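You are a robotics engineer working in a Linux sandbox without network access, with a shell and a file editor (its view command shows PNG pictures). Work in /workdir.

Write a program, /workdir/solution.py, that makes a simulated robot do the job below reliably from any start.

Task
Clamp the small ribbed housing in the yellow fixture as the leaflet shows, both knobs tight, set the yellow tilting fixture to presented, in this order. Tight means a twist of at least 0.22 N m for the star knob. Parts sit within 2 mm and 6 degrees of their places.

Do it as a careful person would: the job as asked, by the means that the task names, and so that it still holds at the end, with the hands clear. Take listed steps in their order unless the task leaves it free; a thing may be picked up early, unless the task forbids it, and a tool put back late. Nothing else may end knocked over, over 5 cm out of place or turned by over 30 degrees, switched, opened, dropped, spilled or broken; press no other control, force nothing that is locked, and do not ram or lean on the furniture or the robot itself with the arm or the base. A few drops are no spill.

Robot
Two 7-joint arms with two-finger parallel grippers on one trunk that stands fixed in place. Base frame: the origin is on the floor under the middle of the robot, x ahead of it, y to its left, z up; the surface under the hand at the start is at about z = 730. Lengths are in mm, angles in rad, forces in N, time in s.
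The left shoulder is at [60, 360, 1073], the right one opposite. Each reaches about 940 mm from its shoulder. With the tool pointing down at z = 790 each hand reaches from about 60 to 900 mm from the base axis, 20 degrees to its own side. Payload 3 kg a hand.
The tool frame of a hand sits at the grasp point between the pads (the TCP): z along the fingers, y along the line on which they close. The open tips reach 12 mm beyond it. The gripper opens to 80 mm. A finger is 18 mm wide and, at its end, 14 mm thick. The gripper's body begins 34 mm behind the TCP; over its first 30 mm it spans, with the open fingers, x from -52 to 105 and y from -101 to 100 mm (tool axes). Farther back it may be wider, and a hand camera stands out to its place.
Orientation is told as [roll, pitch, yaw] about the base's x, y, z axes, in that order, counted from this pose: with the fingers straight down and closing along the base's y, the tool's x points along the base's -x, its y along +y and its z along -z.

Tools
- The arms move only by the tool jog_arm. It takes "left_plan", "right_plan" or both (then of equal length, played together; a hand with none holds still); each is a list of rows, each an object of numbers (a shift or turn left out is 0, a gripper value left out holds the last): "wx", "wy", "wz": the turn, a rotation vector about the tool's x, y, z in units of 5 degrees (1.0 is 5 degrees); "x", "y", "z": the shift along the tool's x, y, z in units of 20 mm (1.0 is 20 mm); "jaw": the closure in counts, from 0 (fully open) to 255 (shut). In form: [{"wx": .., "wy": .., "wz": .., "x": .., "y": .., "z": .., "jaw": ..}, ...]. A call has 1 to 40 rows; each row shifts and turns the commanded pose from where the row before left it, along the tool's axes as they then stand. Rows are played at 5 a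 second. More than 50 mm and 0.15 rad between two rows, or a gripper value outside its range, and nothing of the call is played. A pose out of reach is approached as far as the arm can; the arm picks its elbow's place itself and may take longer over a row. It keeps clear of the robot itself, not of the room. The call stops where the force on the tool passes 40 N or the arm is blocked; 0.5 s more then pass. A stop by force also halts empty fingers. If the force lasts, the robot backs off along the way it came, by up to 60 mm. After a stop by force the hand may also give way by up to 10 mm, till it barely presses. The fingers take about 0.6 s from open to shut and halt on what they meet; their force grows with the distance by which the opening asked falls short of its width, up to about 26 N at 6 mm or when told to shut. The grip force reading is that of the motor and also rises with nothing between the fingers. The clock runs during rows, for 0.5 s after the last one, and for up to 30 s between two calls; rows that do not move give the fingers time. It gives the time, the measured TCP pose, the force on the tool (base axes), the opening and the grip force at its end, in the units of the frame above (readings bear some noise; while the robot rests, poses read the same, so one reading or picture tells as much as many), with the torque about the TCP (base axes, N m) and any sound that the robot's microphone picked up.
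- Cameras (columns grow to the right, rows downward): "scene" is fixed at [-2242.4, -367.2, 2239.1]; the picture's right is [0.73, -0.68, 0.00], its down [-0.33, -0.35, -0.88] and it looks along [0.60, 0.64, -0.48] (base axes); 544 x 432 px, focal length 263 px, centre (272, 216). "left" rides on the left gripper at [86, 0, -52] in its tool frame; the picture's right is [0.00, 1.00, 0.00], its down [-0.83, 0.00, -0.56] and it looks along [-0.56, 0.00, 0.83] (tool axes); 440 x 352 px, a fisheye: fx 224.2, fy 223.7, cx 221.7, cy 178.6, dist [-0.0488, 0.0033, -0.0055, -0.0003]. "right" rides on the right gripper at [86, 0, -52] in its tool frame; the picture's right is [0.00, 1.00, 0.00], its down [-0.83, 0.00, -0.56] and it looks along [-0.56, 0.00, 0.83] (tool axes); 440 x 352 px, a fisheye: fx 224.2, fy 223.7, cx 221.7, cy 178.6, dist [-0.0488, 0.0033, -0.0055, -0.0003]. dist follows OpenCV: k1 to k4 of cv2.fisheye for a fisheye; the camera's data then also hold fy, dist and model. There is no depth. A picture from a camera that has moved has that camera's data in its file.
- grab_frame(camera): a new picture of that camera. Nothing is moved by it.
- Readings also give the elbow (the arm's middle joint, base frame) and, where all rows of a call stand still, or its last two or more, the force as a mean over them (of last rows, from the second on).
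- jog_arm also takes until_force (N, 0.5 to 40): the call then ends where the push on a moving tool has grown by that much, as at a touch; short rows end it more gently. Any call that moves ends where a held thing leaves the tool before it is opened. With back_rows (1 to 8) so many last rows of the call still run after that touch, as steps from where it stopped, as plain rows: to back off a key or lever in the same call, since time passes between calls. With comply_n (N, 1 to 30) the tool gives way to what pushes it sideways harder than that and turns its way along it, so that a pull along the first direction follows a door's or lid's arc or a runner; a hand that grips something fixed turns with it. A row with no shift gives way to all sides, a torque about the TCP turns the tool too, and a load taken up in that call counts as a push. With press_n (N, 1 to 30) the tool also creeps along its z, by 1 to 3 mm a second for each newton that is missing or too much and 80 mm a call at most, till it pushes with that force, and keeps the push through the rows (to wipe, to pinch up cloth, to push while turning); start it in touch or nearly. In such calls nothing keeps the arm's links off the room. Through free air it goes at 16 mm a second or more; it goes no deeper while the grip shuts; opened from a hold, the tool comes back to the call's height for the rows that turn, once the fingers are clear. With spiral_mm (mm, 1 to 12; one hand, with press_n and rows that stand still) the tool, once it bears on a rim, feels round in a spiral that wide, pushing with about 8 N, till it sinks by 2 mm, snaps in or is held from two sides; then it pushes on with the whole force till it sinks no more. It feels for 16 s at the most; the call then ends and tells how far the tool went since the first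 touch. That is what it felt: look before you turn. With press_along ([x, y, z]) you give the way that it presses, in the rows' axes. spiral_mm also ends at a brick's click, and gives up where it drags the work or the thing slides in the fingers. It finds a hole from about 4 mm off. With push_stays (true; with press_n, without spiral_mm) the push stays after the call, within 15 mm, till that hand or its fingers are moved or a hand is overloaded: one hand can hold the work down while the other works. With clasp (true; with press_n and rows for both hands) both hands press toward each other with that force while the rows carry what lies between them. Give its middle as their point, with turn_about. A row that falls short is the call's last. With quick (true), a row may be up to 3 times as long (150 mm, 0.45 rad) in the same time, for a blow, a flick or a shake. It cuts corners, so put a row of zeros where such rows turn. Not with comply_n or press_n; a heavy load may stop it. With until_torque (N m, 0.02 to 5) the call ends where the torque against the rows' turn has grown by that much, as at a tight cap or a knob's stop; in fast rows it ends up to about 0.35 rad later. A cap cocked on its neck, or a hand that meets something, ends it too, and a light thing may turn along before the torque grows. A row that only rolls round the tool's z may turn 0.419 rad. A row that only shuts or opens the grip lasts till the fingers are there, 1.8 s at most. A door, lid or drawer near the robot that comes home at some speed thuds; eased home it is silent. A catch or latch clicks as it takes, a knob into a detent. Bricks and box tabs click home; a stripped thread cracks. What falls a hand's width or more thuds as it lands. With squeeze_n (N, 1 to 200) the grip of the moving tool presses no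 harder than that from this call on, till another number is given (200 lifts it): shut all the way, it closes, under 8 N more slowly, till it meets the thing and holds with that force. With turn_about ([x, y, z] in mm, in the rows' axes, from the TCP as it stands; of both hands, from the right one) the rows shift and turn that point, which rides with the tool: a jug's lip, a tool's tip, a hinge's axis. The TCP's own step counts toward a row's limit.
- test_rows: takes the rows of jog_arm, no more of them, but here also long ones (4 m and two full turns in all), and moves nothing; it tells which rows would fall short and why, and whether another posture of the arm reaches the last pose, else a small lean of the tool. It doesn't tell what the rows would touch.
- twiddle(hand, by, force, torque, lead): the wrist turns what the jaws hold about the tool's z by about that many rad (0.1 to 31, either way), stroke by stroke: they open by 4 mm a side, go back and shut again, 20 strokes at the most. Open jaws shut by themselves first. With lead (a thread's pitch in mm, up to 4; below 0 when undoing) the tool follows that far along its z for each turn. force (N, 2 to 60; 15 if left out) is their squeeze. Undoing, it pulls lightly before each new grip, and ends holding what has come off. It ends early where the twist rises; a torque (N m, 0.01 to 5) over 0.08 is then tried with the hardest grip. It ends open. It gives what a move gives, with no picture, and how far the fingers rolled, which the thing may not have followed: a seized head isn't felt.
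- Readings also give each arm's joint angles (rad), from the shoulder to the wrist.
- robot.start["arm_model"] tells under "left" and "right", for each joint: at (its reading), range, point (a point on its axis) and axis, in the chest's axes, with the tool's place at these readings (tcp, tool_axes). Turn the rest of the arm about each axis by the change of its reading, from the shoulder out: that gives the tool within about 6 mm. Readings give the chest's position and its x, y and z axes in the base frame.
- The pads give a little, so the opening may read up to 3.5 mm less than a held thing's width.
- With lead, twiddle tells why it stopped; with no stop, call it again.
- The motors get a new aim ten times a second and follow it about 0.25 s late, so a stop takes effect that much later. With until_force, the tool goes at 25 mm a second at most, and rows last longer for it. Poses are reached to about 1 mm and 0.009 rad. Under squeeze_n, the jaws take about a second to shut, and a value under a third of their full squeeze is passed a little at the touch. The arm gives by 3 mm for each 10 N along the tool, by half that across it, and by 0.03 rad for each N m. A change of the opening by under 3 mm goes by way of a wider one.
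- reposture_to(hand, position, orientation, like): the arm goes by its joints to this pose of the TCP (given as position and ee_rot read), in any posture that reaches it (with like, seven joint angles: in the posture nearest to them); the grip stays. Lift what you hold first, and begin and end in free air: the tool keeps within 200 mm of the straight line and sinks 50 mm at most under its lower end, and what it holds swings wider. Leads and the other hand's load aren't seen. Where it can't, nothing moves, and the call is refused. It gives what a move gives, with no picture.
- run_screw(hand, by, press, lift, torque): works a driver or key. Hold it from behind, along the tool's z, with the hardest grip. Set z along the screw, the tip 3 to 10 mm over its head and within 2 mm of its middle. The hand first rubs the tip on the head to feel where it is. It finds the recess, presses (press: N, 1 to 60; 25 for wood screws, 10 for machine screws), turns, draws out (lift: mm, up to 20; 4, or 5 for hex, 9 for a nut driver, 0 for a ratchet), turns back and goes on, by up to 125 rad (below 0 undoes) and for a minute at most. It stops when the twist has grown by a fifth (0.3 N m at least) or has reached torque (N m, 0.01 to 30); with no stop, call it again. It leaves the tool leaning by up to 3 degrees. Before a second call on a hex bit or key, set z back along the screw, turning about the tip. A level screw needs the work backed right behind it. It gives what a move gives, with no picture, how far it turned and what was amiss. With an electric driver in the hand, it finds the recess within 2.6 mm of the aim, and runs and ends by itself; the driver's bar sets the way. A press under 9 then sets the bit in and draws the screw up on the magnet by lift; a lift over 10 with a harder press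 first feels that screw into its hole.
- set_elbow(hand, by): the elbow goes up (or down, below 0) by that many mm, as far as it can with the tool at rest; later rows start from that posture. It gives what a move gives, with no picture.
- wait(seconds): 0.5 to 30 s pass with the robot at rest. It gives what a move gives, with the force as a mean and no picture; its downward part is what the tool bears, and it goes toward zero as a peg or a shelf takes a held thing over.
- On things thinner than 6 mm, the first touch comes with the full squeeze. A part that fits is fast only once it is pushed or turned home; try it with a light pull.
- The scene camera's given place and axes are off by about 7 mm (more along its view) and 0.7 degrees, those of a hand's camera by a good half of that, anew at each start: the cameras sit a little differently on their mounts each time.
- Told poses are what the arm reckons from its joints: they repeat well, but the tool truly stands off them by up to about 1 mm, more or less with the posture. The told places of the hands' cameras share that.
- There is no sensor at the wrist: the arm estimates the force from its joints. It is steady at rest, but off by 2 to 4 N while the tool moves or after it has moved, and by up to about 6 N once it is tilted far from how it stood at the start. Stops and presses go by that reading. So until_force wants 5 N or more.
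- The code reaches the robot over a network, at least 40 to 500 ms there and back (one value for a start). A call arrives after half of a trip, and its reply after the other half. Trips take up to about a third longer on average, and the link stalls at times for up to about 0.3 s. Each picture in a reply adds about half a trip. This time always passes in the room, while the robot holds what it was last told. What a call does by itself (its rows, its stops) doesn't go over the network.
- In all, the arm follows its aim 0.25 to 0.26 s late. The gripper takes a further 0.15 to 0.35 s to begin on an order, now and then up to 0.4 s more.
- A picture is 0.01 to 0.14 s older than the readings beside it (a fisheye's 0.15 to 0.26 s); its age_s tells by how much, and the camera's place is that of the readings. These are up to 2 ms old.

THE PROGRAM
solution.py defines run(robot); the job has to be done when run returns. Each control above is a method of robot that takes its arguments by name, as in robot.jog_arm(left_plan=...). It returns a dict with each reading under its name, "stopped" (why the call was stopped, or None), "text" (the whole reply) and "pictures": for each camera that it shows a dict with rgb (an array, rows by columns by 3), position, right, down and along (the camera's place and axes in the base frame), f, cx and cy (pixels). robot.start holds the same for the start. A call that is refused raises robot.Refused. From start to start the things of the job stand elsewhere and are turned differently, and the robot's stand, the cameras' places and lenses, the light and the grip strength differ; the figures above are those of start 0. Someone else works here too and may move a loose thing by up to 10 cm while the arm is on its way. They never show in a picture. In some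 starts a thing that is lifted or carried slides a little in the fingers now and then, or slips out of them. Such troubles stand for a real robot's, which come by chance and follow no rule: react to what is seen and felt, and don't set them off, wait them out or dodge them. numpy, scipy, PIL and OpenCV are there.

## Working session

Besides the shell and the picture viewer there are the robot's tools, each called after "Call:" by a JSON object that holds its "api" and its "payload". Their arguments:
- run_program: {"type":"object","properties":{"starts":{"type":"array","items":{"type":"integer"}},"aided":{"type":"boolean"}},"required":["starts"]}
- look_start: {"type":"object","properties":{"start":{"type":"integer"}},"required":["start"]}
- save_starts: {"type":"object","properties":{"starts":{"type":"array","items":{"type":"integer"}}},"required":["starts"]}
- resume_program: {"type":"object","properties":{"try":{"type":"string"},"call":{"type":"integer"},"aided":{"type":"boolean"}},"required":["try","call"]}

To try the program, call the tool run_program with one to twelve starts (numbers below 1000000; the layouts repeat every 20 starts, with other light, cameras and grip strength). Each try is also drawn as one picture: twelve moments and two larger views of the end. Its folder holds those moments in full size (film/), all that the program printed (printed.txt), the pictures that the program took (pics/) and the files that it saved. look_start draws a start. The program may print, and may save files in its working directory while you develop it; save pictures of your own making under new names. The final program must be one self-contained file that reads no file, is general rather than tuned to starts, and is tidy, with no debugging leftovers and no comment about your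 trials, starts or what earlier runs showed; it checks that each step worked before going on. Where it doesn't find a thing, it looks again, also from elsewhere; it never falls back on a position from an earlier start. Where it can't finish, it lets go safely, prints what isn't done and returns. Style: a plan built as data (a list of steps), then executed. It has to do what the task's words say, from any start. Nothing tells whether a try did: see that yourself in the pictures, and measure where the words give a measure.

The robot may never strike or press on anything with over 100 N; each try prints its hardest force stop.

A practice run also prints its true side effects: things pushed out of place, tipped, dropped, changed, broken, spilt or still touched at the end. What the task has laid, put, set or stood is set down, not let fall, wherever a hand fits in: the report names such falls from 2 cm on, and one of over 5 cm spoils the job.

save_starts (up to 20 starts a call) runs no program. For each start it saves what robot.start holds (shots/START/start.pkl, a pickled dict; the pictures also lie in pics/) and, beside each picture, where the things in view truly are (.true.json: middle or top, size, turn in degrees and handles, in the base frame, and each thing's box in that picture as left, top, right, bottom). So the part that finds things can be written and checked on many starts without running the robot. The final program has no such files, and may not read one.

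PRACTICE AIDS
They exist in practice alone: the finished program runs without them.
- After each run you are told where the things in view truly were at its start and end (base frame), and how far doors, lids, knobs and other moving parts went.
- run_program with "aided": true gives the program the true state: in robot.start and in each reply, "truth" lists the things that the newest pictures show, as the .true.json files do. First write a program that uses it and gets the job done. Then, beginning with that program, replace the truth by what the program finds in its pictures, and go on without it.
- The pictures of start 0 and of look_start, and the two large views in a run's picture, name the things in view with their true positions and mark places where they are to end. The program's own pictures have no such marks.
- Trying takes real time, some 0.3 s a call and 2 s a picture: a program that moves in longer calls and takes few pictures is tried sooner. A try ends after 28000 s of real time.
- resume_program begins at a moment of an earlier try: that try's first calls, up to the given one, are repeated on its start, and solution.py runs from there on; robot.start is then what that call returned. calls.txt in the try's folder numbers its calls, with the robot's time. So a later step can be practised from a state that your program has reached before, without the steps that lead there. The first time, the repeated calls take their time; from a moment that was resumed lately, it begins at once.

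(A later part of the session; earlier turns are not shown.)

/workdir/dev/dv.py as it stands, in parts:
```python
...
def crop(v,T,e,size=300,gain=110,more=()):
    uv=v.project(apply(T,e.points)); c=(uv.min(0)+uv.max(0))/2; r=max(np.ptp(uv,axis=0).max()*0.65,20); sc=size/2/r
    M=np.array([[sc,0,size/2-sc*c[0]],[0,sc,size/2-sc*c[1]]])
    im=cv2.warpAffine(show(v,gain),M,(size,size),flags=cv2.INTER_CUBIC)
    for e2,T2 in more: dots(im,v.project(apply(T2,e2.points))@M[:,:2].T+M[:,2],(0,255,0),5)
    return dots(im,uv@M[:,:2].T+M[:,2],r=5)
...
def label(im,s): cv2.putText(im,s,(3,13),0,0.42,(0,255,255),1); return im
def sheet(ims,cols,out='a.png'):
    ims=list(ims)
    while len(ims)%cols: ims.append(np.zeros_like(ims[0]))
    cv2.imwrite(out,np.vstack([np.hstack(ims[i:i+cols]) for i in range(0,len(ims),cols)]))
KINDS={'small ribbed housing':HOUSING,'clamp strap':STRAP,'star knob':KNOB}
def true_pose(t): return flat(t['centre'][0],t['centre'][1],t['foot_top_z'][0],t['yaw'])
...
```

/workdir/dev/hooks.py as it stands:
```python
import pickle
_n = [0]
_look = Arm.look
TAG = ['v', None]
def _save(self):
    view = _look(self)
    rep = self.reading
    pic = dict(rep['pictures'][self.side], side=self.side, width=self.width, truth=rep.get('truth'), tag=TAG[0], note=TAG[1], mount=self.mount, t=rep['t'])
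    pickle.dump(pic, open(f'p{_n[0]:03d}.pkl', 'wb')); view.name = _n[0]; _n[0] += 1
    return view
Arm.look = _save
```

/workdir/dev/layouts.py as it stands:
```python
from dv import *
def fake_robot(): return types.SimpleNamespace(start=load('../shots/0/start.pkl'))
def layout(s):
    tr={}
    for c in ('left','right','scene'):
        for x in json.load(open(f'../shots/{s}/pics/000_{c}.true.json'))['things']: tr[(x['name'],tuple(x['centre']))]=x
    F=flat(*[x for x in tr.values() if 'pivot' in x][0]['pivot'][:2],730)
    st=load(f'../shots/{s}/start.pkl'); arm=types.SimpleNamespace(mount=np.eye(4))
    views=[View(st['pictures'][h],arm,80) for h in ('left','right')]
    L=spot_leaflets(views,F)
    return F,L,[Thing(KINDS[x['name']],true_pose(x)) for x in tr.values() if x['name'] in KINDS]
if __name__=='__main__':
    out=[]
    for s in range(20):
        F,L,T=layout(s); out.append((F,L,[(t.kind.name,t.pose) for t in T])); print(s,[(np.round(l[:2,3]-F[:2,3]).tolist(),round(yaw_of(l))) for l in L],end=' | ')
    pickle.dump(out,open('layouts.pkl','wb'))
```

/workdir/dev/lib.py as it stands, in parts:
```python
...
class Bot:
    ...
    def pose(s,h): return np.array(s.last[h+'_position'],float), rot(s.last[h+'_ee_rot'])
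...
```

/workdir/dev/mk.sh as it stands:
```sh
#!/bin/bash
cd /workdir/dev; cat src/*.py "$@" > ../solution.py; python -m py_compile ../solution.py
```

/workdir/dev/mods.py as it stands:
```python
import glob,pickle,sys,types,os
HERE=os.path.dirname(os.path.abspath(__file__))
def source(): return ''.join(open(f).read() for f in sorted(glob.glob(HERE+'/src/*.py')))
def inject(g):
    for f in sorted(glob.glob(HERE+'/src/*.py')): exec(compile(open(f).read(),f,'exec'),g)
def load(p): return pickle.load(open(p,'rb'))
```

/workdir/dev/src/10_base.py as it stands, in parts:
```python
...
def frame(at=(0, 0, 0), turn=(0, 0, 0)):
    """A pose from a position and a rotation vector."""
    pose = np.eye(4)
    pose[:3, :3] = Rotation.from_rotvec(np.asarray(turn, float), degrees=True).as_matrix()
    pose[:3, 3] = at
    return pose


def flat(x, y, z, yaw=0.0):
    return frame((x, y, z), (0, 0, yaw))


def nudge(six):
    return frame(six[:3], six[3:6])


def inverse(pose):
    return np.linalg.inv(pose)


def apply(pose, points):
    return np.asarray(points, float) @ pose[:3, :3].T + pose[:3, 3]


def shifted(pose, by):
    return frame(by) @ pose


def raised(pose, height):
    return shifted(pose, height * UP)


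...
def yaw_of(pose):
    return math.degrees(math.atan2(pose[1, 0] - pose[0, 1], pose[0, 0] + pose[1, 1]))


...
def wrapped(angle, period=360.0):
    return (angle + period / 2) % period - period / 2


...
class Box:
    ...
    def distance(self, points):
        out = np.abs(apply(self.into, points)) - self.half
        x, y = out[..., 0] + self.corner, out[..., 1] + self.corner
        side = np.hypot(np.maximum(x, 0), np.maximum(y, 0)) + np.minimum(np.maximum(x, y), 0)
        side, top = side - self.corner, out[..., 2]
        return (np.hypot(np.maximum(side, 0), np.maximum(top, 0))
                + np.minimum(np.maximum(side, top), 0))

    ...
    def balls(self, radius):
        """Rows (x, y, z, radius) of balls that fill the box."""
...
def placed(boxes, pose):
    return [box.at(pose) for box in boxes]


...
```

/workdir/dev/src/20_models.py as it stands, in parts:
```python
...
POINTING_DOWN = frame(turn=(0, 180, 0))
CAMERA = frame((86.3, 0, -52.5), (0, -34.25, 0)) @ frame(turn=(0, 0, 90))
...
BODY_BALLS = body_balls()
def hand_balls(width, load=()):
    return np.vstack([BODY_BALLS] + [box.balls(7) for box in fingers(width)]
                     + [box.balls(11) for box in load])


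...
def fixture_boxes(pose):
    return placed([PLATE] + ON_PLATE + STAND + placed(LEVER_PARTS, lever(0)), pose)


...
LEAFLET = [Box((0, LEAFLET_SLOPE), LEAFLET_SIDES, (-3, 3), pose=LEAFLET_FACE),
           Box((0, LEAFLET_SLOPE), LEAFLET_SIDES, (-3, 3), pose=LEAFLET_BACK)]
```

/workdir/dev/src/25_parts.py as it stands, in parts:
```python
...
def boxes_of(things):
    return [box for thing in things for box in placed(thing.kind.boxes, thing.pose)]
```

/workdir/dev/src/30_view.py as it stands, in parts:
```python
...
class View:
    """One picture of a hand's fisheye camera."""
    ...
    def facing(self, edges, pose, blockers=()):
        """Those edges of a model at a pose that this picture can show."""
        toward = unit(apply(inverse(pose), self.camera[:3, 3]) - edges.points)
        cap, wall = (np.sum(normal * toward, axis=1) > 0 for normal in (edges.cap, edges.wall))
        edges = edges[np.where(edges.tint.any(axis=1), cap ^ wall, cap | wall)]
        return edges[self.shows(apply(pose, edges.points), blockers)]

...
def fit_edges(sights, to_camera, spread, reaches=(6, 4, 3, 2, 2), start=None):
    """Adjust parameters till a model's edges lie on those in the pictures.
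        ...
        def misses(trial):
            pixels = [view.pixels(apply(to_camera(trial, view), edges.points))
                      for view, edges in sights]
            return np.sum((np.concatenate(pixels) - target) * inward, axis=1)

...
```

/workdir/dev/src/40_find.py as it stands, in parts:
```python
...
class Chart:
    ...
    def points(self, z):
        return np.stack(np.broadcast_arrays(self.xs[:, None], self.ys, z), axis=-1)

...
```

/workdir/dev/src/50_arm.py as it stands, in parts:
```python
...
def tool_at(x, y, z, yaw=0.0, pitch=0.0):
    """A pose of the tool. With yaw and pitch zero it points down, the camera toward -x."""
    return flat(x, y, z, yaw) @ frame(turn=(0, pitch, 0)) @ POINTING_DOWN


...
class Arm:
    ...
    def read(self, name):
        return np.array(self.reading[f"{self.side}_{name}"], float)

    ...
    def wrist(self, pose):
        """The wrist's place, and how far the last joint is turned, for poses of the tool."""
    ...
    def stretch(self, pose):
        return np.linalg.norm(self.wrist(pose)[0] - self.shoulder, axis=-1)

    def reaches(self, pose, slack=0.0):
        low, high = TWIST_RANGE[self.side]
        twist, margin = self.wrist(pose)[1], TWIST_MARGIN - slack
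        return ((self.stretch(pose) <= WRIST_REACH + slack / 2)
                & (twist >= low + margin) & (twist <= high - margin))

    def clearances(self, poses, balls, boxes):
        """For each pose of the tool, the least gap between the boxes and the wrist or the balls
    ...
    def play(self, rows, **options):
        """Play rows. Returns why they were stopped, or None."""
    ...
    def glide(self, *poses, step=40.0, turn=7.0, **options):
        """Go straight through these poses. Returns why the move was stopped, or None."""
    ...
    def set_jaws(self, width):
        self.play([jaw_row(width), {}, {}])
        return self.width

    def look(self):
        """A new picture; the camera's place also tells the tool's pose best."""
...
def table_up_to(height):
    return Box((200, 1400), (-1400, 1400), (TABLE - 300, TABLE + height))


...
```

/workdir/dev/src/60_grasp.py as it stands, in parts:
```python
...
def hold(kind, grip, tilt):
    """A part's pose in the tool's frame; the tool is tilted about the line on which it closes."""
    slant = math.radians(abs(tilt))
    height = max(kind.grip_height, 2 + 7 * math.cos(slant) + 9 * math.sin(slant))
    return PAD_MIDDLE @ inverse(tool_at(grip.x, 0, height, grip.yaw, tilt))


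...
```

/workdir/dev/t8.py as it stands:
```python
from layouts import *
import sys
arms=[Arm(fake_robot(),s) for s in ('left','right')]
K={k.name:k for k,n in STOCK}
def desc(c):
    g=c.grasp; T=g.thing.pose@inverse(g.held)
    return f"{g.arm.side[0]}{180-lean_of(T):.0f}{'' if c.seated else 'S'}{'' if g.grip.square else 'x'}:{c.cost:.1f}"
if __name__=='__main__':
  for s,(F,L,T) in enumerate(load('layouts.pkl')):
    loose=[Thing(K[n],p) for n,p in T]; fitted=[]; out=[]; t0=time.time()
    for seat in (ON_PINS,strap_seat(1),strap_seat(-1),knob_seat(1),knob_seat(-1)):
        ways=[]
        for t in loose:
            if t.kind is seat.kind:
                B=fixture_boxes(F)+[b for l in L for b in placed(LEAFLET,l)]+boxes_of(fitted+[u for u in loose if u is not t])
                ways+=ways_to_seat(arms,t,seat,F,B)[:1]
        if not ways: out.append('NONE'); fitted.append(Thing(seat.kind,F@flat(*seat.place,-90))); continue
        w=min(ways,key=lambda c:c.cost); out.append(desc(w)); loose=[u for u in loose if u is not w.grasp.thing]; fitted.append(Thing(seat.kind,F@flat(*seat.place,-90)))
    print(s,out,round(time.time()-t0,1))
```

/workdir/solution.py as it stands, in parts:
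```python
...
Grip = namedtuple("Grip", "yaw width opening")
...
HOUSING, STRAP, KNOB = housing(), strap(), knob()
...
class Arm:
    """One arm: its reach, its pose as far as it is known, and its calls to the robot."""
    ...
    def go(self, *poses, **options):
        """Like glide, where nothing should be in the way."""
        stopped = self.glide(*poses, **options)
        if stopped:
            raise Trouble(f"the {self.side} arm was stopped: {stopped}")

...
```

```bash
cd /workdir/dev; cat > t9.py <<'E'
from t8 import *
rng=np.random.default_rng(0); LY=load('layouts.pkl')
def build(t,v):
    out=[];ops=[];bites=[]
    top=t.kind.edges.points[t.kind.edges.points[:,2]==t.kind.height]
    for yaw,tilt,roll,u,w,z in v:
        P=frame((u,w,t.kind.height+z))@tool_at(0,0,0,yaw,tilt)@frame(turn=(roll,0,0))@frame((0,0,-12))
        q=apply(inverse(flat(u,w,0,yaw)),top); sec=q[np.abs(q[:,0])<12,1]; core=q[np.abs(q[:,0])<1.5,1]
        if len(core)<2: core=np.array([0,0.]); sec=np.array([99.])
        op=2*np.abs(sec).max()+10
        tips=np.array([(x,s*y,12) for x in (-9,9) for s in (1,-1) for y in (op/2,op/2+14)])
        low=apply(P,tips)[:,2].min()
        sec2=q[np.abs(q[:,0])<9,1] if len(sec)>1 else sec
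        hw=np.ptp(sec2)/2
        bite=t.kind.height-apply(P,[(0,hw,12),(0,-hw,12)])[:,2].max()
        bad=max(op-80,0)+max(0.8-low,0)*3+max(4.5-bite,0)*3+max(0.8*(22 if t.kind is STRAP else 32)-np.ptp(core),0)
        out.append(t.pose@P); ops.append(min(op,80)); bites.append(bad)
    return np.array(out),np.array(ops),np.array(bites)
FB={w:hand_balls(w) for w in (40,50,60,70,80)}
for s,xy in ((12,(853,31)),(16,(845,10)),(16,(837,-74))):
    F,L,T=LY[s]; loose=[Thing(K[n],p) for n,p in T]; t=min(loose,key=lambda t:np.linalg.norm(t.pose[:2,3]-xy))
    print(s,t.kind.name,t.pose[:2,3]-F[:2,3],round(yaw_of(t.pose)))
    B=fixture_boxes(F)+[b for l in L for b in placed(LEAFLET,l)]+boxes_of([u for u in loose if u is not t and u.kind is not HOUSING and (t.kind is KNOB or s!=16)])
    for a in arms:
        lo=np.array([-360,-50,-15,-22,-12,-12]); hi=np.array([360,50,15,22,12,-3])
        def score(v):
            P,op,bad=build(t,v); g=np.zeros(len(P)); k=np.clip(np.ceil(op/10)*10,40,80)
            for w in FB:
                if (k==w).any(): g[k==w]=np.minimum(a.clearances(P[k==w],FB[w],B),a.clearances(P[k==w],BODY_BALLS,[table_up_to(1)]))
            return g-bad-np.maximum(a.stretch(P)-716,0)*3-100*~a.reaches(P,14)*(a.stretch(P)<716)
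        v=rng.uniform(lo,hi,(2500,6)); sc=score(v)
        for it in range(14):
            e=v[np.argsort(-sc)[:30]]; v=np.clip(np.vstack([e,np.repeat(e,12,0)+rng.normal(size=(360,6))*[10,5,4,5,4,2]*0.82**it]),lo,hi); sc=score(v)
        b=v[sc.argmax()]; P,op,bad=build(t,[b]); P=P[0]; balls=hand_balls(op[0]); c=apply(P,balls[:,:3]); D=np.array([x.distance(c)-balls[:,3] for x in B])
        lims=[(i,np.round(balls[D[i].argmin()]).astype(int).tolist(),round(D[i].min(),1)) for i in np.argsort(D.min(1))[:3]]
        print('   ',a.side[0],f'gap {sc.max():.1f} toolyaw {yaw_of(P@POINTING_DOWN):.0f}',b,f'op {op[0]:.0f} bad {bad[0]:.1f} str {a.stretch(P):.0f} tw {a.wrist(P)[1]:.0f}',*[f'{i}:{p}:{d}' for i,p,d in lims])
E
python t9.py; ls ../runs/014_start16 ../runs/014_start16/film | head -40
```

```text
12 strap [125. -51.] 58
    l gap 4.5 toolyaw 173 [114.66  27.76  -0.45  21.59  -7.44  -4.69] op 78 bad 0.2 str 716 tw -161 9:[-42, 42, -130, 29]:4.7 7:[-42, 42, -130, 29]:4.9 3:[-36, 0, -61, 16]:7.2
    r gap -13.5 toolyaw -144 [158.4   22.6    0.   -22.    10.41  -4.57] op 53 bad 0.0 str 716 tw 193 9:[-16, -22, -76, 16]:-13.5 17:[0, 0, -175, 49]:-13.4 3:[1, -64, -50, 16]:-13.2
16 strap [117.  78.] -105
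    l gap -7.7 toolyaw 172 [276.95  25.99  -0.67  -6.26   7.83  -4.69] op 80 bad 0.4 str 716 tw -160 6:[-36, 0, -61, 16]:-7.1 3:[-16, 86, -76, 16]:-7.0 0:[-36, 0, -61, 16]:-5.4
    r gap -8.9 toolyaw -152 [-47.46  17.72   1.56  21.63  -6.64  -4.89] op 49 bad 0.1 str 716 tw 185 6:[-16, -22, -76, 16]:-8.9 0:[-36, 0, -59, 16]:-8.8 3:[-36, 0, -61, 16]:-8.0
16 knob [109.  -6.] -80
    l gap -14.1 toolyaw -34 [ 44.99 -37.15  -2.44   3.25  -6.55  -5.46] op 59 bad 0.0 str 715 tw -6 0:[47, 0, -72, 12]:-14.1 9:[-1, -86, -50, 16]:-14.1 10:[91, 0, -53, 16]:-13.6
    r gap 8.8 toolyaw -160 [-81.32  14.14  10.27   3.79  11.62  -7.45] op 53 bad 0.0 str 715 tw 186 9:[-36, 0, -61, 16]:8.8 18:[91, 0, -53, 16]:8.8 6:[-1, -86, -50, 16]:8.8
../runs/014_start16:
calls.txt
film
film.png
pics
printed.txt
solution.py

../runs/014_start16/film:
00_0s.png
01_0s.png
02_0s.png
03_5s.png
04_5s.png
05_5s.png
06_5s.png
07_5s.png
08_5s.png
09_5s.png
10_5s.png
11_5s.png
```

```bash
cd /workdir/dev; cat > c2.py <<'E'
import pickle
def run(robot):
    arms = {s: Arm(robot, s) for s in ('left', 'right')}
    F = flat(628, -18, 730)
    arms['right'].go(tool_at(420,-440,1100))
    arm = arms['left']; arm.set_jaws(0)
    B = fixture_boxes(F); balls = hand_balls(0); out=[]
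    arm.go(F@tool_at(40,60,330,0,0)); arm.go(F@tool_at(40,60,300,-90,0)); arm.go(F@tool_at(60,60,260,-170,20)); arm.look()
    for x,y,yaw,tilt in ((100,0,-180,25),(90,0,-180,25),(80,0,-180,25),(100,40,-180,25),(100,69,-180,25),(90,69,-180,25),(105,78,-185,26),(100,100,-180,25),(100,120,-180,25),(100,0,-180,12),(85,0,-180,12),(85,69,-180,12),(100,20,-160,20),(100,20,-185,30),(110,-30,-185,30),(110,40,-185,35)):
        P = F@tool_at(x,y,16,yaw,tilt)
        try:
            arm.go(raised(P,130))
            z=130
            while z>0 and arm.clearances([raised(P,z-5)],balls,B)[0]>8: z-=5
            arm.go(raised(P,z))
            st = arm.glide(P, step=3, until_force=8)
            arm.look(); Q=arm.pose
            c=apply(Q,balls[:,:3]); D=np.array([b.distance(c)-balls[:,3] for b in B])
            print((x,y,yaw,tilt),'stop' if st else 'free',round(Q[2,3]-730,1),np.round(arm.read('contact_force')),*[f'{i}:{np.round(balls[D[i].argmin()]).astype(int).tolist()}:{D[i].min():.1f}' for i in np.argsort(D.min(1))[:3]])
            out.append((Q,bool(st)))
            arm.go(raised(P,130))
        except Trouble as e: print(e); arm.go(raised(arm.pose,60))
    pickle.dump(out,open('probe.pkl','wb'))
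E
./mk.sh c2.py
```

```text
(no output)
```

Call:
{"api": "run_program", "payload": {"starts": [8]}}

```text
start 8: the program ran to its end; ended at 116 s after 86 calls; force stops 0; side effects: none; picture: runs/017_start8/film.png
truly, at the start (base frame, mm): small ribbed housing middle [425.0, 142.0, 752.0], turned -97.0 degrees; clamp strap middle [755.0, 12.0, 735.0], turned -5.0 degrees; clamp strap middle [831.0, 312.0, 735.0], turned -164.0 degrees; star knob middle [637.0, -297.0, 740.0], turned -20.0 degrees; star knob middle [515.0, -216.0, 740.0], turned 116.0 degrees; yellow tilting fixture middle [631.0, -32.0, 795.0], turned to -0.0 degrees (shut 0.0, open 40.0); oil seal middle [588.0, -453.0, 736.0], turned -90.0 degrees; wide bore plug middle [673.0, -453.0, 738.0], turned -90.0 degrees
truly, at the end (base frame, mm): small ribbed housing middle [425.0, 142.0, 752.0], turned -97.0 degrees; clamp strap middle [755.0, 12.0, 735.0], turned -5.0 degrees; clamp strap middle [831.0, 312.0, 735.0], turned -164.0 degrees; star knob middle [637.0, -297.0, 740.0], turned -20.0 degrees; star knob middle [515.0, -216.0, 740.0], turned 116.0 degrees; yellow tilting fixture middle [631.0, -32.0, 795.0], turned to -0.0 degrees (shut 0.0, open 40.0); leaflet middle [932.0, 22.0, 863.0], turned -90.0 degrees; oil seal middle [588.0, -453.0, 736.0], turned -90.0 degrees; wide bore plug middle [673.0, -453.0, 738.0], turned -90.0 degrees
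truly, parts that move: yellow tilting fixture turns from 0 (shut) to 40 (open) degrees: -0 at the start, -0 to -0 on the way, -0 at the end
(100, 0, -180, 25) stop 45.9 [-2.  0.  2.] 3:[-36, 0, -59, 16]:-4.0 9:[-1, 86, -50, 16]:9.7 7:[-42, 42, -130, 29]:10.1
(90, 0, -180, 25) stop 40.7 [-2.  1.  2.] 3:[-36, 0, -59, 16]:-4.6 6:[-1, -86, -50, 16]:-2.2 9:[-1, 64, -50, 16]:-1.8
(80, 0, -180, 25) stop 45.9 [-1.  0.  1.] 9:[-1, 86, -50, 16]:-3.2 6:[-1, -64, -50, 16]:-2.8 5:[-16, -86, -84, 16]:1.9
(100, 40, -180, 25) stop 50.1 [-1. -1.  2.] 6:[-36, 0, -59, 16]:1.0 3:[-36, 0, -59, 16]:6.8 9:[-1, 86, -50, 16]:12.5
(100, 69, -180, 25) stop 57.3 [-1. -0.  1.] 6:[-36, 0, -59, 16]:1.5 4:[0, 0, -135, 47]:17.4 5:[-16, -43, -84, 16]:18.3
(90, 69, -180, 25) stop 55.5 [-1. -0.  2.] 6:[-36, 0, -59, 16]:-0.4 5:[-16, -43, -84, 16]:9.4 4:[0, 0, -135, 47]:11.2
(105, 78, -185, 26) stop 58.3 [-2.  1.  2.] 6:[-36, 0, -59, 16]:1.7 4:[-42, 42, -130, 29]:14.0 5:[-36, 0, -61, 16]:16.3
(100, 100, -180, 25) stop 37.7 [-1.  2.  1.] 4:[-42, 42, -130, 29]:-8.4 6:[-36, 0, -59, 16]:-2.0 0:[-36, 0, -59, 16]:3.6
(100, 120, -180, 25) stop 36.6 [-2.  0.  1.] 4:[-42, 42, -130, 29]:-18.9 13:[-36, 0, -61, 16]:-1.4 0:[-36, 0, -59, 16]:3.3
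(100, 0, -180, 12) stop 34.9 [-2.  1.  1.] 3:[-36, 0, -59, 16]:-3.2 0:[-36, 0, -59, 16]:12.8 9:[-16, 86, -76, 16]:14.4
(85, 0, -180, 12) stop 31.3 [-1. -0.  1.] 3:[-36, 0, -59, 16]:-5.9 6:[-1, -86, -50, 16]:1.7 9:[-1, 64, -50, 16]:2.2
(85, 69, -180, 12) stop 41.7 [-1.  0. -0.] 6:[-36, 0, -59, 16]:-1.8 3:[-1, 86, -50, 16]:9.6 4:[-36, 0, -61, 16]:18.0
(100, 20, -160, 20) stop 43.7 [-4.  0.  0.] 6:[-1, -64, -50, 16]:-2.3 3:[-36, 0, -59, 16]:-1.3 5:[-16, -86, -84, 16]:2.2
(100, 20, -185, 30) stop 48.4 [-1.  0.  0.] 3:[-36, 0, -59, 16]:-5.7 9:[-1, 86, -50, 16]:-0.0 6:[-1, -43, -50, 16]:7.7
(110, -30, -185, 30) stop 55.1 [-2.  1.  2.] 7:[-42, 42, -130, 29]:-5.6 3:[-36, 0, -59, 16]:0.3 9:[-36, 0, -59, 16]:13.2
(110, 40, -185, 35) stop 69.2 [-2.  2.  3.] 6:[-36, 0, -59, 16]:3.8 3:[-36, 0, -59, 16]:17.7 4:[0, 0, -135, 47]:19.2
```

```bash
cd /workdir/dev; cat > c3.py <<'E'
def tell(arm,msg):
    v=arm.look(); t=[(t['name'][:12],np.round(t['centre']).astype(int).tolist(),round(t['yaw'])) for t in arm.reading['truth'] if t['name'] in WATCH and np.hypot(*(np.array(t['centre'][:2])-arm.pose[:2,3]))<130]
    print(v.name,msg,np.round(arm.pose[:3,3]).tolist(),'w',round(arm.width,1),np.round(arm.read('contact_force')).tolist(),t)
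    return [t for t in arm.reading['truth'] if t['name'] in WATCH and np.hypot(*(np.array(t['centre'][:2])-arm.pose[:2,3]))<130]
WATCH=('clamp strap',)
def low_at(x,y,z,yaw,tilt,roll,w=0):
    R=tool_at(0,0,0,yaw,tilt)@frame(turn=(roll,0,0))
    tips=apply(R,[(a,s*b,12) for a in (-9,9) for s in (1,-1) for b in (w/2,w/2+14)])
    return shifted(R,np.array([x,y,z])-tips[tips[:,2]<tips[:,2].min()+1].mean(0))
def run(robot):
    global WATCH
    arms = {s: Arm(robot, s) for s in ('left', 'right')}
    arms['right'].go(tool_at(420,-440,1100))
    arm = arms['left']; arm.set_jaws(0)
    x,y,a=831,312,16
    for k,(tilt,roll,d,deep) in enumerate(((-15,0,(-60,0),2),(-20,-15,(-60,0),2),(-20,15,(-60,0),3),(-20,15,(-50,-10),1))):
        P=low_at(x-18*math.cos(math.radians(a)),y-18*math.sin(math.radians(a)),740,0,tilt,roll)
        arm.go(raised(P,60)); arm.go(raised(P,8))
        st=arm.glide(raised(P,-8),step=3,until_force=8); tell(arm,f'touch {bool(st)} {arm.pose[2,3]-P[2,3]:.1f}')
        Q=raised(arm.pose,-deep); arm.go(Q)
        arm.go(shifted(Q,(*d,0)),step=8); tell(arm,'dragged')
        arm.go(raised(arm.pose,60)); t=tell(arm,'up')[0]; x,y=t['centre'][:2]; a=wrapped(t['yaw'],180)
    # skewed grips
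    for skew,u,roll in ((30,0,0),(50,0,0),(70,0,0),(90,0,0),(20,18,12),(0,20,-14)):
        w=80 if skew>40 else 46
        c=np.array([x,y,730])+u*np.array([math.cos(math.radians(a)),math.sin(math.radians(a)),0])
        yaw=wrapped(a+skew,180)
        P=tool_at(*c,yaw,-10)@frame(turn=(roll,0,0))@frame((0,0,-12))
        low=apply(P,[(i,s*b,12) for i in (-9,9) for s in (1,-1) for b in (w/2,w/2+14)])[:,2].min(); P=raised(P,731.5-low)
        arm.go(raised(P,60)); arm.set_jaws(w); arm.go(P,step=10); arm.set_jaws(0); arm.play([{},{},{}]); arm.glide(raised(P,60),step=10); tell(arm,f'skew {skew} u {u} roll {roll} toolyaw {yaw:.0f}')
        arm.glide(raised(P,10)); arm.glide(raised(P,-3),step=3,until_force=8); arm.set_jaws(w); arm.go(raised(arm.pose,60)); t=tell(arm,'  set down')[0]; x,y=t['centre'][:2]; a=wrapped(t['yaw'],180)
    WATCH=('small ribbed housing',)
    H=flat(425,142,730,-97)
    for g,tilt in ((Grip(55,90,12,False),0),(Grip(-55,90,12,False),15)):
        P=H@inverse(hold(HOUSING,g,tilt)); arm.go(raised(arm.pose,100)); arm.go(raised(P,120)); arm.set_jaws(36); arm.go(P,step=10); arm.set_jaws(0); arm.play([{},{},{}]); arm.glide(raised(P,80),step=10); arm.play([{}]*10); tell(arm,f'end pinch {g}'); print([t for t in arm.reading['truth'] if t['name'] in WATCH])
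        arm.glide(raised(P,40)); arm.glide(raised(P,-3),step=3,until_force=8); arm.set_jaws(36); arm.go(raised(arm.pose,60)); t=tell(arm,'  set down')[0]; H=flat(*t['centre'][:2],730,t['yaw'])
E
./mk.sh hooks.py c3.py
```

```text
(no output)
```

Call:
{"api": "run_program", "payload": {"starts": [8], "aided": true}}

```text
start 8: the program ran to its end; ended at 202 s after 138 calls; force stops 0; side effects: none; picture: runs/018_start8/film.png
truly, at the start (base frame, mm): small ribbed housing middle [425.0, 142.0, 752.0], turned -97.0 degrees; clamp strap middle [755.0, 12.0, 735.0], turned -5.0 degrees; clamp strap middle [831.0, 312.0, 735.0], turned -164.0 degrees; star knob middle [637.0, -297.0, 740.0], turned -20.0 degrees; star knob middle [515.0, -216.0, 740.0], turned 116.0 degrees; yellow tilting fixture middle [631.0, -32.0, 795.0], turned to -0.0 degrees (shut 0.0, open 40.0); oil seal middle [588.0, -453.0, 736.0], turned -90.0 degrees; wide bore plug middle [673.0, -453.0, 738.0], turned -90.0 degrees
truly, at the end (base frame, mm): small ribbed housing middle [424.0, 145.0, 752.0], turned -96.0 degrees; clamp strap middle [755.0, 12.0, 735.0], turned -5.0 degrees; clamp strap middle [588.0, 292.0, 735.0], turned -86.0 degrees; star knob middle [637.0, -297.0, 740.0], turned -20.0 degrees; star knob middle [515.0, -216.0, 740.0], turned 116.0 degrees; yellow tilting fixture middle [631.0, -32.0, 795.0], turned to -0.0 degrees (shut 0.0, open 40.0); oil seal middle [588.0, -453.0, 736.0], turned -90.0 degrees; wide bore plug middle [673.0, -453.0, 738.0], turned -90.0 degrees
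truly, parts that move: yellow tilting fixture turns from 0 (shut) to 40 (open) degrees: -0 at the start, -0 to -0 on the way, -0 at the end
 299.0, 814.0] w 0.0 [-2.0, -0.0, 0.0] [('clamp strap', [660, 314, 735], -167)]
9 touch True -0.1 [646.0, 300.0, 757.0] w 0.0 [-2.0, 0.0, 3.0] [('clamp strap', [660, 314, 735], -167)]
10 dragged [596.0, 290.0, 757.0] w 0.0 [0.0, 1.0, 4.0] [('clamp strap', [610, 303, 735], -167)]
11 up [596.0, 290.0, 816.0] w 0.0 [-2.0, 1.0, -0.0] [('clamp strap', [610, 303, 735], -167)]
12 skew 30 u 0 roll 0 toolyaw 43 [608.0, 302.0, 805.0] w 21.4 [-2.0, 1.0, -2.0] [('clamp strap', [610, 305, 795], -136)]
13   set down [608.0, 302.0, 805.0] w 46.4 [-2.0, 0.0, -1.0] [('clamp strap', [611, 306, 735], -136)]
14 skew 50 u 0 roll 0 toolyaw -86 [611.0, 307.0, 805.0] w 21.4 [-1.0, 1.0, -2.0] [('clamp strap', [611, 292, 794], -85)]
15   set down [611.0, 308.0, 806.0] w 79.6 [-1.0, 0.0, -1.0] [('clamp strap', [612, 293, 735], -85)]
16 skew 70 u 0 roll 0 toolyaw -15 [610.0, 294.0, 805.0] w 61.6 [-1.0, 0.0, -2.0] [('clamp strap', [611, 294, 794], -85)]
17   set down [612.0, 294.0, 806.0] w 79.6 [-2.0, 0.0, -0.0] [('clamp strap', [613, 294, 735], -85)]
18 skew 90 u 0 roll 0 toolyaw 5 [610.0, 294.0, 805.0] w 57.4 [-2.0, 0.0, -2.0] [('clamp strap', [613, 295, 795], -85)]
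19   set down [611.0, 293.0, 804.0] w 80.0 [-1.0, 1.0, 0.0] [('clamp strap', [614, 295, 735], -85)]
20 skew 20 u 18 roll 12 toolyaw -65 [617.0, 280.0, 812.0] w 0.0 [-0.0, 0.0, -2.0] [('clamp strap', [599, 293, 735], -99)]
21   set down [617.0, 280.0, 809.0] w 45.8 [-1.0, 1.0, 1.0] [('clamp strap', [598, 293, 735], -100)]
22 skew 0 u 20 roll -14 toolyaw 80 [604.0, 310.0, 813.0] w 0.0 [-1.0, 0.0, -2.0] [('clamp strap', [588, 292, 735], -86)]
23   set down [604.0, 310.0, 810.0] w 46.0 [-2.0, -0.0, -0.0] [('clamp strap', [588, 292, 735], -86)]
24 end pinch Grip(x=55, yaw=90, width=12, square=False) [419.0, 87.0, 848.0] w 12.8 [-1.0, 0.0, -2.0] [('small ribbed', [425, 142, 832], -97)]
[{'name': 'small ribbed housing', 'centre': [425.0, 142.0, 832.0], 'size': [122.0, 57.0, 44.0], 'yaw': -97.0, 'tilt': 1, 'foot_top_z': [809.0, 854.0]}]
25   set down [418.0, 87.0, 827.0] w 35.8 [-1.0, 0.0, -1.0] [('small ribbed', [424, 142, 752], -97)]
26 end pinch Grip(x=-55, yaw=90, width=12, square=False) [432.0, 196.0, 848.0] w 15.2 [-0.0, 0.0, -2.0] [('small ribbed', [425, 145, 831], -97)]
[{'name': 'small ribbed housing', 'centre': [425.0, 145.0, 831.0], 'size': [122.0, 57.0, 44.0], 'yaw': -97.0, 'tilt': 1, 'foot_top_z': [807.0, 854.0]}]
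27   set down [433.0, 196.0, 830.0] w 35.8 [0.0, -1.0, -1.0] [('small ribbed', [424, 145, 752], -96)]
```

```bash
cd /workdir/dev; sed -n '1,9p' c3.py > c4.py; cat >> c4.py <<'E'
def run(robot):
    global WATCH
    WATCH=('star knob',)
    arms = {s: Arm(robot, s) for s in ('left', 'right')}
    arm = arms['right']; arm.set_jaws(0)
    x,y=515,-216; k=0
    for off,side in ((7,0),(9,0),(5,0),(7,4),(11,0),(3,0),(0,0),(-3,0),(-7,0)):
        sg=1 if k%2==0 else -1; k+=1
        P=low_at(x+side,y+sg*off,751,0,-15,10)
        arm.go(raised(P,60)); arm.go(raised(P,8))
        st=arm.glide(raised(P,-8),step=3,until_force=8); dz=arm.pose[2,3]-P[2,3]
        Q=raised(arm.pose,-1); arm.go(Q)
        arm.go(shifted(Q,(0,-sg*50,0)),step=8); arm.look(); t1=[t for t in arm.reading['truth'] if t['name'] in WATCH and abs(t['centre'][0]-x)<60][0]
        arm.go(raised(arm.pose,60)); arm.look(); t=[t for t in arm.reading['truth'] if t['name'] in WATCH and abs(t['centre'][0]-x)<60][0]
        print(off,side,round(dz,1),'during',t1['tilt'] if 'tilt' in t1 else 0,'moved',t['centre'][0]-x,t['centre'][1]-y,t.get('tilt'),t['foot_top_z']); x,y=t['centre'][:2]
        if t.get('tilt',0)>10: break
E
./mk.sh hooks.py c4.py
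```

```text
(no output)
```

Call:
{"api": "run_program", "payload": {"starts": [8], "aided": true}}

```text
start 8: the program crashed; ended at 11 s after 7 calls; force stops 0; side effects: none; picture: runs/019_start8/film.png
truly, at the start (base frame, mm): small ribbed housing middle [425.0, 142.0, 752.0], turned -97.0 degrees; clamp strap middle [755.0, 12.0, 735.0], turned -5.0 degrees; clamp strap middle [831.0, 312.0, 735.0], turned -164.0 degrees; star knob middle [637.0, -297.0, 740.0], turned -20.0 degrees; star knob middle [515.0, -216.0, 740.0], turned 116.0 degrees; yellow tilting fixture middle [631.0, -32.0, 795.0], turned to -0.0 degrees (shut 0.0, open 40.0); oil seal middle [588.0, -453.0, 736.0], turned -90.0 degrees; wide bore plug middle [673.0, -453.0, 738.0], turned -90.0 degrees
truly, at the end (base frame, mm): small ribbed housing middle [425.0, 142.0, 752.0], turned -97.0 degrees; clamp strap middle [755.0, 12.0, 735.0], turned -5.0 degrees; clamp strap middle [831.0, 312.0, 735.0], turned -164.0 degrees; star knob middle [637.0, -297.0, 740.0], turned -20.0 degrees; star knob middle [576.0, -242.0, 740.0], turned 123.0 degrees; yellow tilting fixture middle [631.0, -32.0, 795.0], turned to -0.0 degrees (shut 0.0, open 40.0); oil seal middle [588.0, -453.0, 736.0], turned -90.0 degrees; wide bore plug middle [673.0, -453.0, 738.0], turned -90.0 degrees
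truly, parts that move: yellow tilting fixture turns from 0 (shut) to 40 (open) degrees: -0 at the start, -0 to -0 on the way, -0 at the end
Traceback (most recent call last):
  File "solution.py", line 981, in run
    arm.go(shifted(Q,(0,-sg*50,0)),step=8); arm.look(); t1=[t for t in arm.reading['truth'] if t['name'] in WATCH and abs(t['centre'][0]-x)<60][0]
                                                           ~~~~~~~~~~~~~~~~~~~~~~~~~~~~~~~~~~~~~~~~~~~~~~~~~~~~~~~~~~~~~~~~~~~~~~~~~~~~~~~~~~~~^^^
IndexError: list index out of range
```

```bash
cd /workdir/dev; sed -n '1,9p' c3.py > c4.py; cat >> c4.py <<'E'
def run(robot):
    arms = {s: Arm(robot, s) for s in ('left', 'right')}
    arm = arms['right']; arm.set_jaws(0)
    x,y=515,-216; k=0
    def knob():
        arm.look(); return min([t for t in arm.reading['truth'] if t['name']=='star knob'],key=lambda t:np.hypot(t['centre'][0]-x,t['centre'][1]-y))
    arm.go(tool_at(x,y,900)); 
    for off,side in ((7,0),(9,0),(5,0),(7,4),(11,0),(3,0),(0,0),(-3,0),(-7,0)):
        sg=1 if k%2==0 else -1; k+=1
        for _ in range(2):
            x,y=knob()['centre'][:2]
            P=low_at(x+side,y+sg*off,751,0,-15,10)
            arm.go(raised(P,90 if _==0 else 50))
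        arm.go(raised(P,8))
        st=arm.glide(raised(P,-8),step=3,until_force=8); dz=arm.pose[2,3]-P[2,3]
        Q=raised(arm.pose,-1); arm.go(Q)
        arm.go(shifted(Q,(0,-sg*50,0)),step=8); t1=knob()
        arm.go(raised(arm.pose,60)); t=knob()
        print(off,side,round(dz,1),'during',t1.get('tilt'),'moved',t['centre'][0]-x,t['centre'][1]-y,t.get('tilt'),t['foot_top_z']); x,y=t['centre'][:2]
        if t.get('tilt',0)>10: break
E
./mk.sh hooks.py c4.py
```

```text
(no output)
```

Call:
{"api": "run_program", "payload": {"starts": [8], "aided": true}}

```text
start 8: the program ran to its end; ended at 75 s after 79 calls; force stops 0; side effects: none; picture: runs/020_start8/film.png
truly, at the start (base frame, mm): small ribbed housing middle [425.0, 142.0, 752.0], turned -97.0 degrees; clamp strap middle [755.0, 12.0, 735.0], turned -5.0 degrees; clamp strap middle [831.0, 312.0, 735.0], turned -164.0 degrees; star knob middle [637.0, -297.0, 740.0], turned -20.0 degrees; star knob middle [515.0, -216.0, 740.0], turned 116.0 degrees; yellow tilting fixture middle [631.0, -32.0, 795.0], turned to -0.0 degrees (shut 0.0, open 40.0); oil seal middle [588.0, -453.0, 736.0], turned -90.0 degrees; wide bore plug middle [673.0, -453.0, 738.0], turned -90.0 degrees
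truly, at the end (base frame, mm): small ribbed housing middle [425.0, 142.0, 752.0], turned -97.0 degrees; clamp strap middle [755.0, 12.0, 735.0], turned -5.0 degrees; clamp strap middle [831.0, 312.0, 735.0], turned -164.0 degrees; star knob middle [637.0, -297.0, 740.0], turned -20.0 degrees; star knob middle [451.0, -153.0, 743.0], turned 122.0 degrees; yellow tilting fixture middle [631.0, -32.0, 795.0], turned to -0.0 degrees (shut 0.0, open 40.0); oil seal middle [588.0, -453.0, 736.0], turned -90.0 degrees; wide bore plug middle [673.0, -453.0, 738.0], turned -90.0 degrees
truly, parts that move: yellow tilting fixture turns from 0 (shut) to 40 (open) degrees: -0 at the start, -0 to -0 on the way, -0 at the end
7 0 -8.0 during 0 moved -61.0 -1.0 0 [730.0, 751.0]
9 0 0.2 during 0 moved 1.0 49.0 0 [730.0, 751.0]
5 0 -0.2 during 0 moved -2.0 -17.0 0 [730.0, 751.0]
7 4 0.5 during 0 moved -1.0 48.0 0 [730.0, 751.0]
11 0 0.2 during 0 moved -2.0 -49.0 0 [730.0, 751.0]
3 0 -0.2 during 0 moved 0.0 46.0 0 [730.0, 751.0]
0 0 -0.8 during 41 moved 1.0 -13.0 41 [721.0, 766.0]
```

```bash
cd /workdir/dev
ls ../runs/010_start17/*.pkl ../runs/007_start6/*.pkl | xargs -n1 basename | tr '\n' ' '; python - <<'E'
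from dv import *
p=load(sorted(glob.glob('../runs/010_start17/k_*.pkl'))[0]); print(type(p), p.keys() if isinstance(p,dict) else len(p))
E
```

```text
h_done.pkl h_down.pkl h_grip.pkl h_lift.pkl h_over.pkl h_pre.pkl k_down.pkl k_down_l.pkl k_lift.pkl k_over.pkl k_over_l.pkl k_pre.pkl s_done0.pkl s_done1.pkl s_over0.pkl s_over1.pkl tmp.pkl h_done.pkl h_down.pkl h_lift.pkl h_over.pkl k_down.pkl k_lift.pkl k_over.pkl k_pre.pkl s_done0.pkl s_over0.pkl tmp.pkl <class 'dict'> dict_keys(['position', 'right', 'down', 'along', 'f', 'cx', 'cy', 'fy', 'dist', 'model', 'age_s', 'rgb', 'tcp', 'R', 'width', 'truth'])
```

```bash
cd /workdir/dev; cat >> src/40_find.py <<'E'
def fit_in_hand(view, kind, held):
    """A held part's pose in the tool's frame, and its fit; it may have slid since it was `held`."""
    camera = inverse(CAMERA @ view.arm.mount)
    spread = (6, 1, 6, 1.5, 6, 2 if kind.period > 90 else 15)

    def fitted(values, reaches):
        pose = view.tool @ nudge(values) @ held
        sights = [(view, view.facing(kind.edges, pose, placed(kind.walls, pose)))]
        return fit_edges(sights, lambda v, _: camera @ nudge(v) @ held, spread, reaches, values)

    fits = [fitted(np.array([x, 0, z, 0, 0, 0]), (8, 6, 4, 3, 2))
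            for x, z in ((0, 0), (5, 0), (-5, 0), (0, 5), (5, 5), (-5, 5), (0, -4), (0, 10))]
    fit = fitted(max(fits, key=lambda fit: fit.support).values, (3, 2, 2))
    return nudge(fit.values) @ held, fit


E
cat > t11.py <<'E'
from dv import *
ims=[]
for d in ('010_start17','007_start6'):
  for n,kind,zg in (('h_lift',HOUSING,0),('h_over',HOUSING,0),('s_over0',STRAP,0),('s_over1',STRAP,0),('k_lift',KNOB,0),('k_over',KNOB,0)):
    try: p=load(f'../runs/{d}/{n}.pkl')
    except: continue
    v=View(p,types.SimpleNamespace(mount=np.eye(4)),p['width'])
    t=min([t for t in p['truth'] if KINDS.get(t['name']) is kind],key=lambda t:np.linalg.norm(t['centre']-v.tool[:3,3]))
    H=inverse(v.tool)@true_pose(t); t0=time.time()
    held,fit=fit_in_hand(v,kind,H); T=v.tool@held
    print(d,n,fit.values,round(fit.support,2),fit.count,round(time.time()-t0,2))
    ims.append(label(crop(v,T,v.facing(kind.edges,T,placed(kind.walls,T)),370),n))
sheet(ims,4)
E
python t11.py
```

```text
010_start17 h_lift [-7.62 -0.05  3.14 -0.05 -0.81 -0.29] 0.33 405 0.2
010_start17 h_over [ 0.11 -1.62  0.27  0.93 -0.57  1.29] 0.4 417 0.17
010_start17 s_over0 [-0.81 -2.21  3.87  0.9  -3.53  2.32] 0.45 109 0.07
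010_start17 k_lift [ 2.16 -0.46  3.83  0.18 -0.97  0.54] 0.57 153 0.08
010_start17 k_over [ 2.09 -0.18  4.16 -0.34 -0.25 -0.66] 0.61 154 0.08
007_start6 h_lift [ 4.97  0.87  0.93 -0.83 -1.3  -0.01] 0.62 463 0.19
007_start6 h_over [-2.7   0.01 -3.82  0.53  0.95 -0.17] 0.54 263 0.12
007_start6 s_over0 [0.67 1.42 0.32 0.05 0.22 0.91] 0.64 117 0.07
007_start6 s_over1 [0. 0. 0. 0. 0. 0.] 0.0 0 0.0Traceback (most recent call last):
  File "/workdir/dev/t11.py", line 12, in <module>
    ims.append(label(crop(v,T,v.facing(kind.edges,T,placed(kind.walls,T)),370),n))
                     ~~~~^^^^^^^^^^^^^^^^^^^^^^^^^^^^^^^^^^^^^^^^^^^^^^^^^^^^^
  File "/workdir/dev/dv.py", line 15, in crop
    uv=v.project(apply(T,e.points)); c=(uv.min(0)+uv.max(0))/2; r=max(np.ptp(uv,axis=0).max()*0.65,20); sc=size/2/r
                                        ~~~~~~^^^
    return umr_minimum(a, axis, None, out, keepdims, initial, where)
ValueError: zero-size array to reduction operation minimum which has no identity
```

View /workdir/dev/a.png

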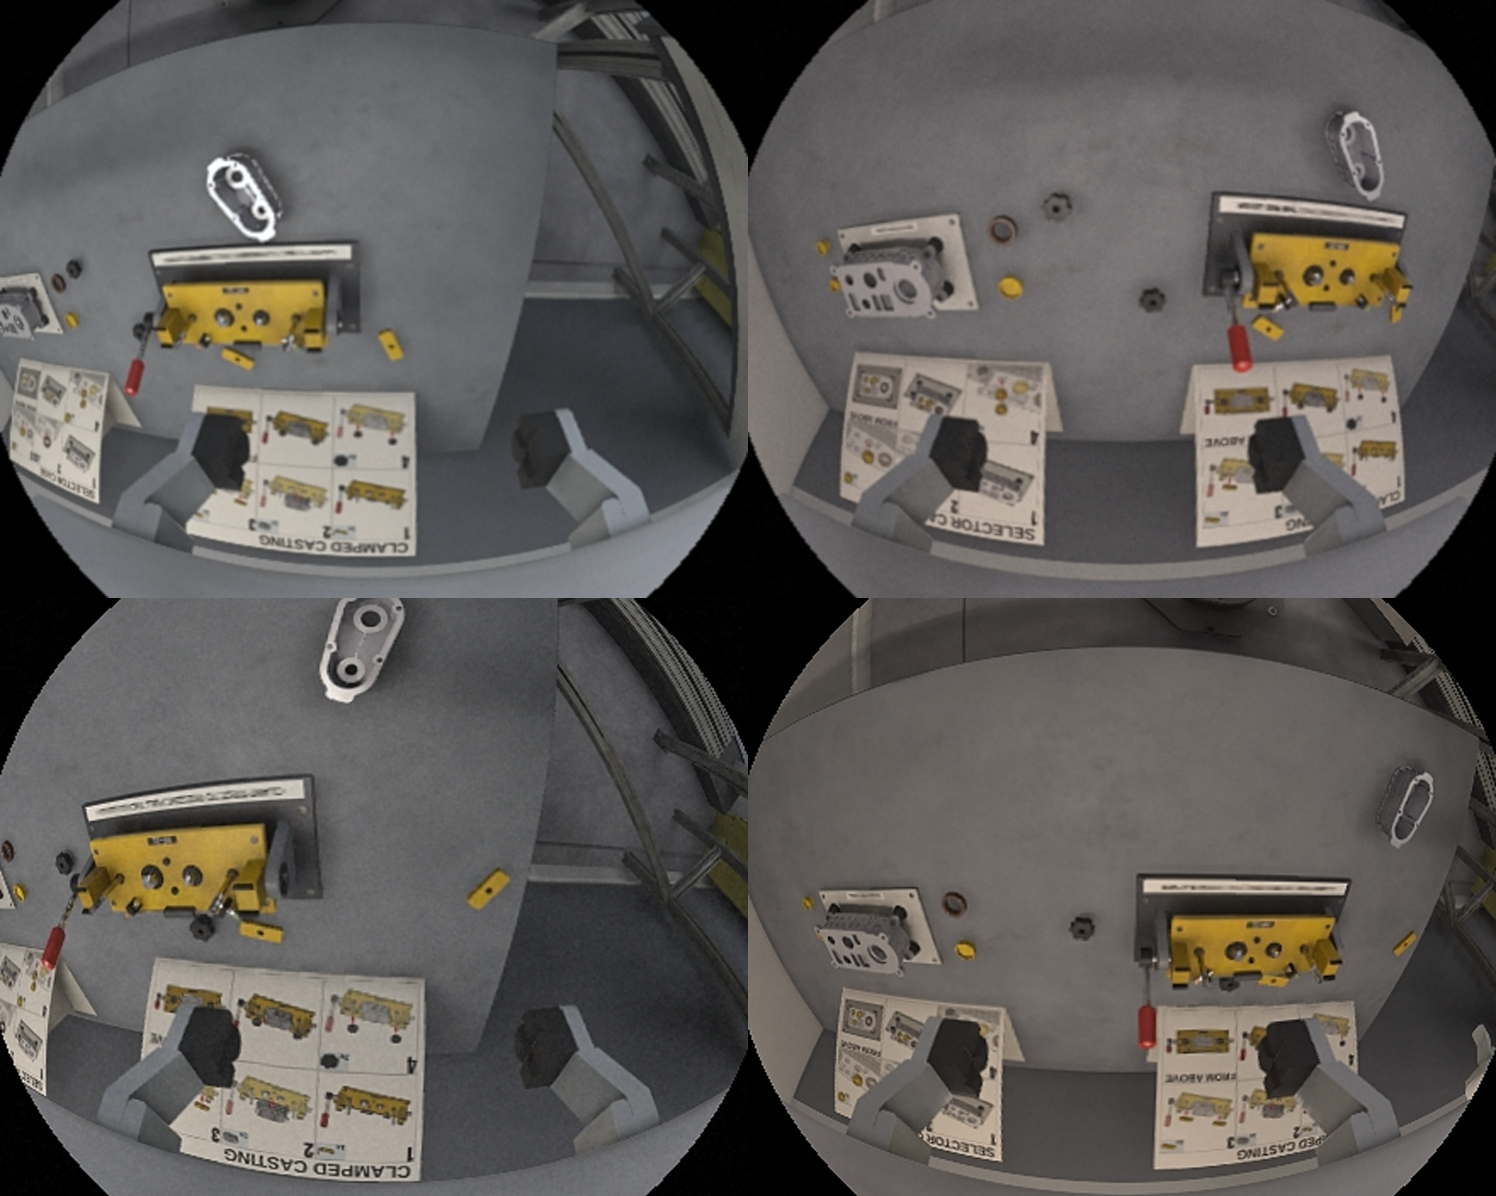

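```bash
cd /workdir/dev; sed -i 's/^    ims.append/    if fit.count: ims.append/' t11.py; python t11.py | tail -2
```

```text
007_start6 k_lift [ 4.46 -2.68 -2.41  0.57 -0.68  0.3 ] 0.52 155 0.08
007_start6 k_over [ 4.7  -2.89 -2.25  0.54 -0.59 -0.22] 0.61 156 0.08
```

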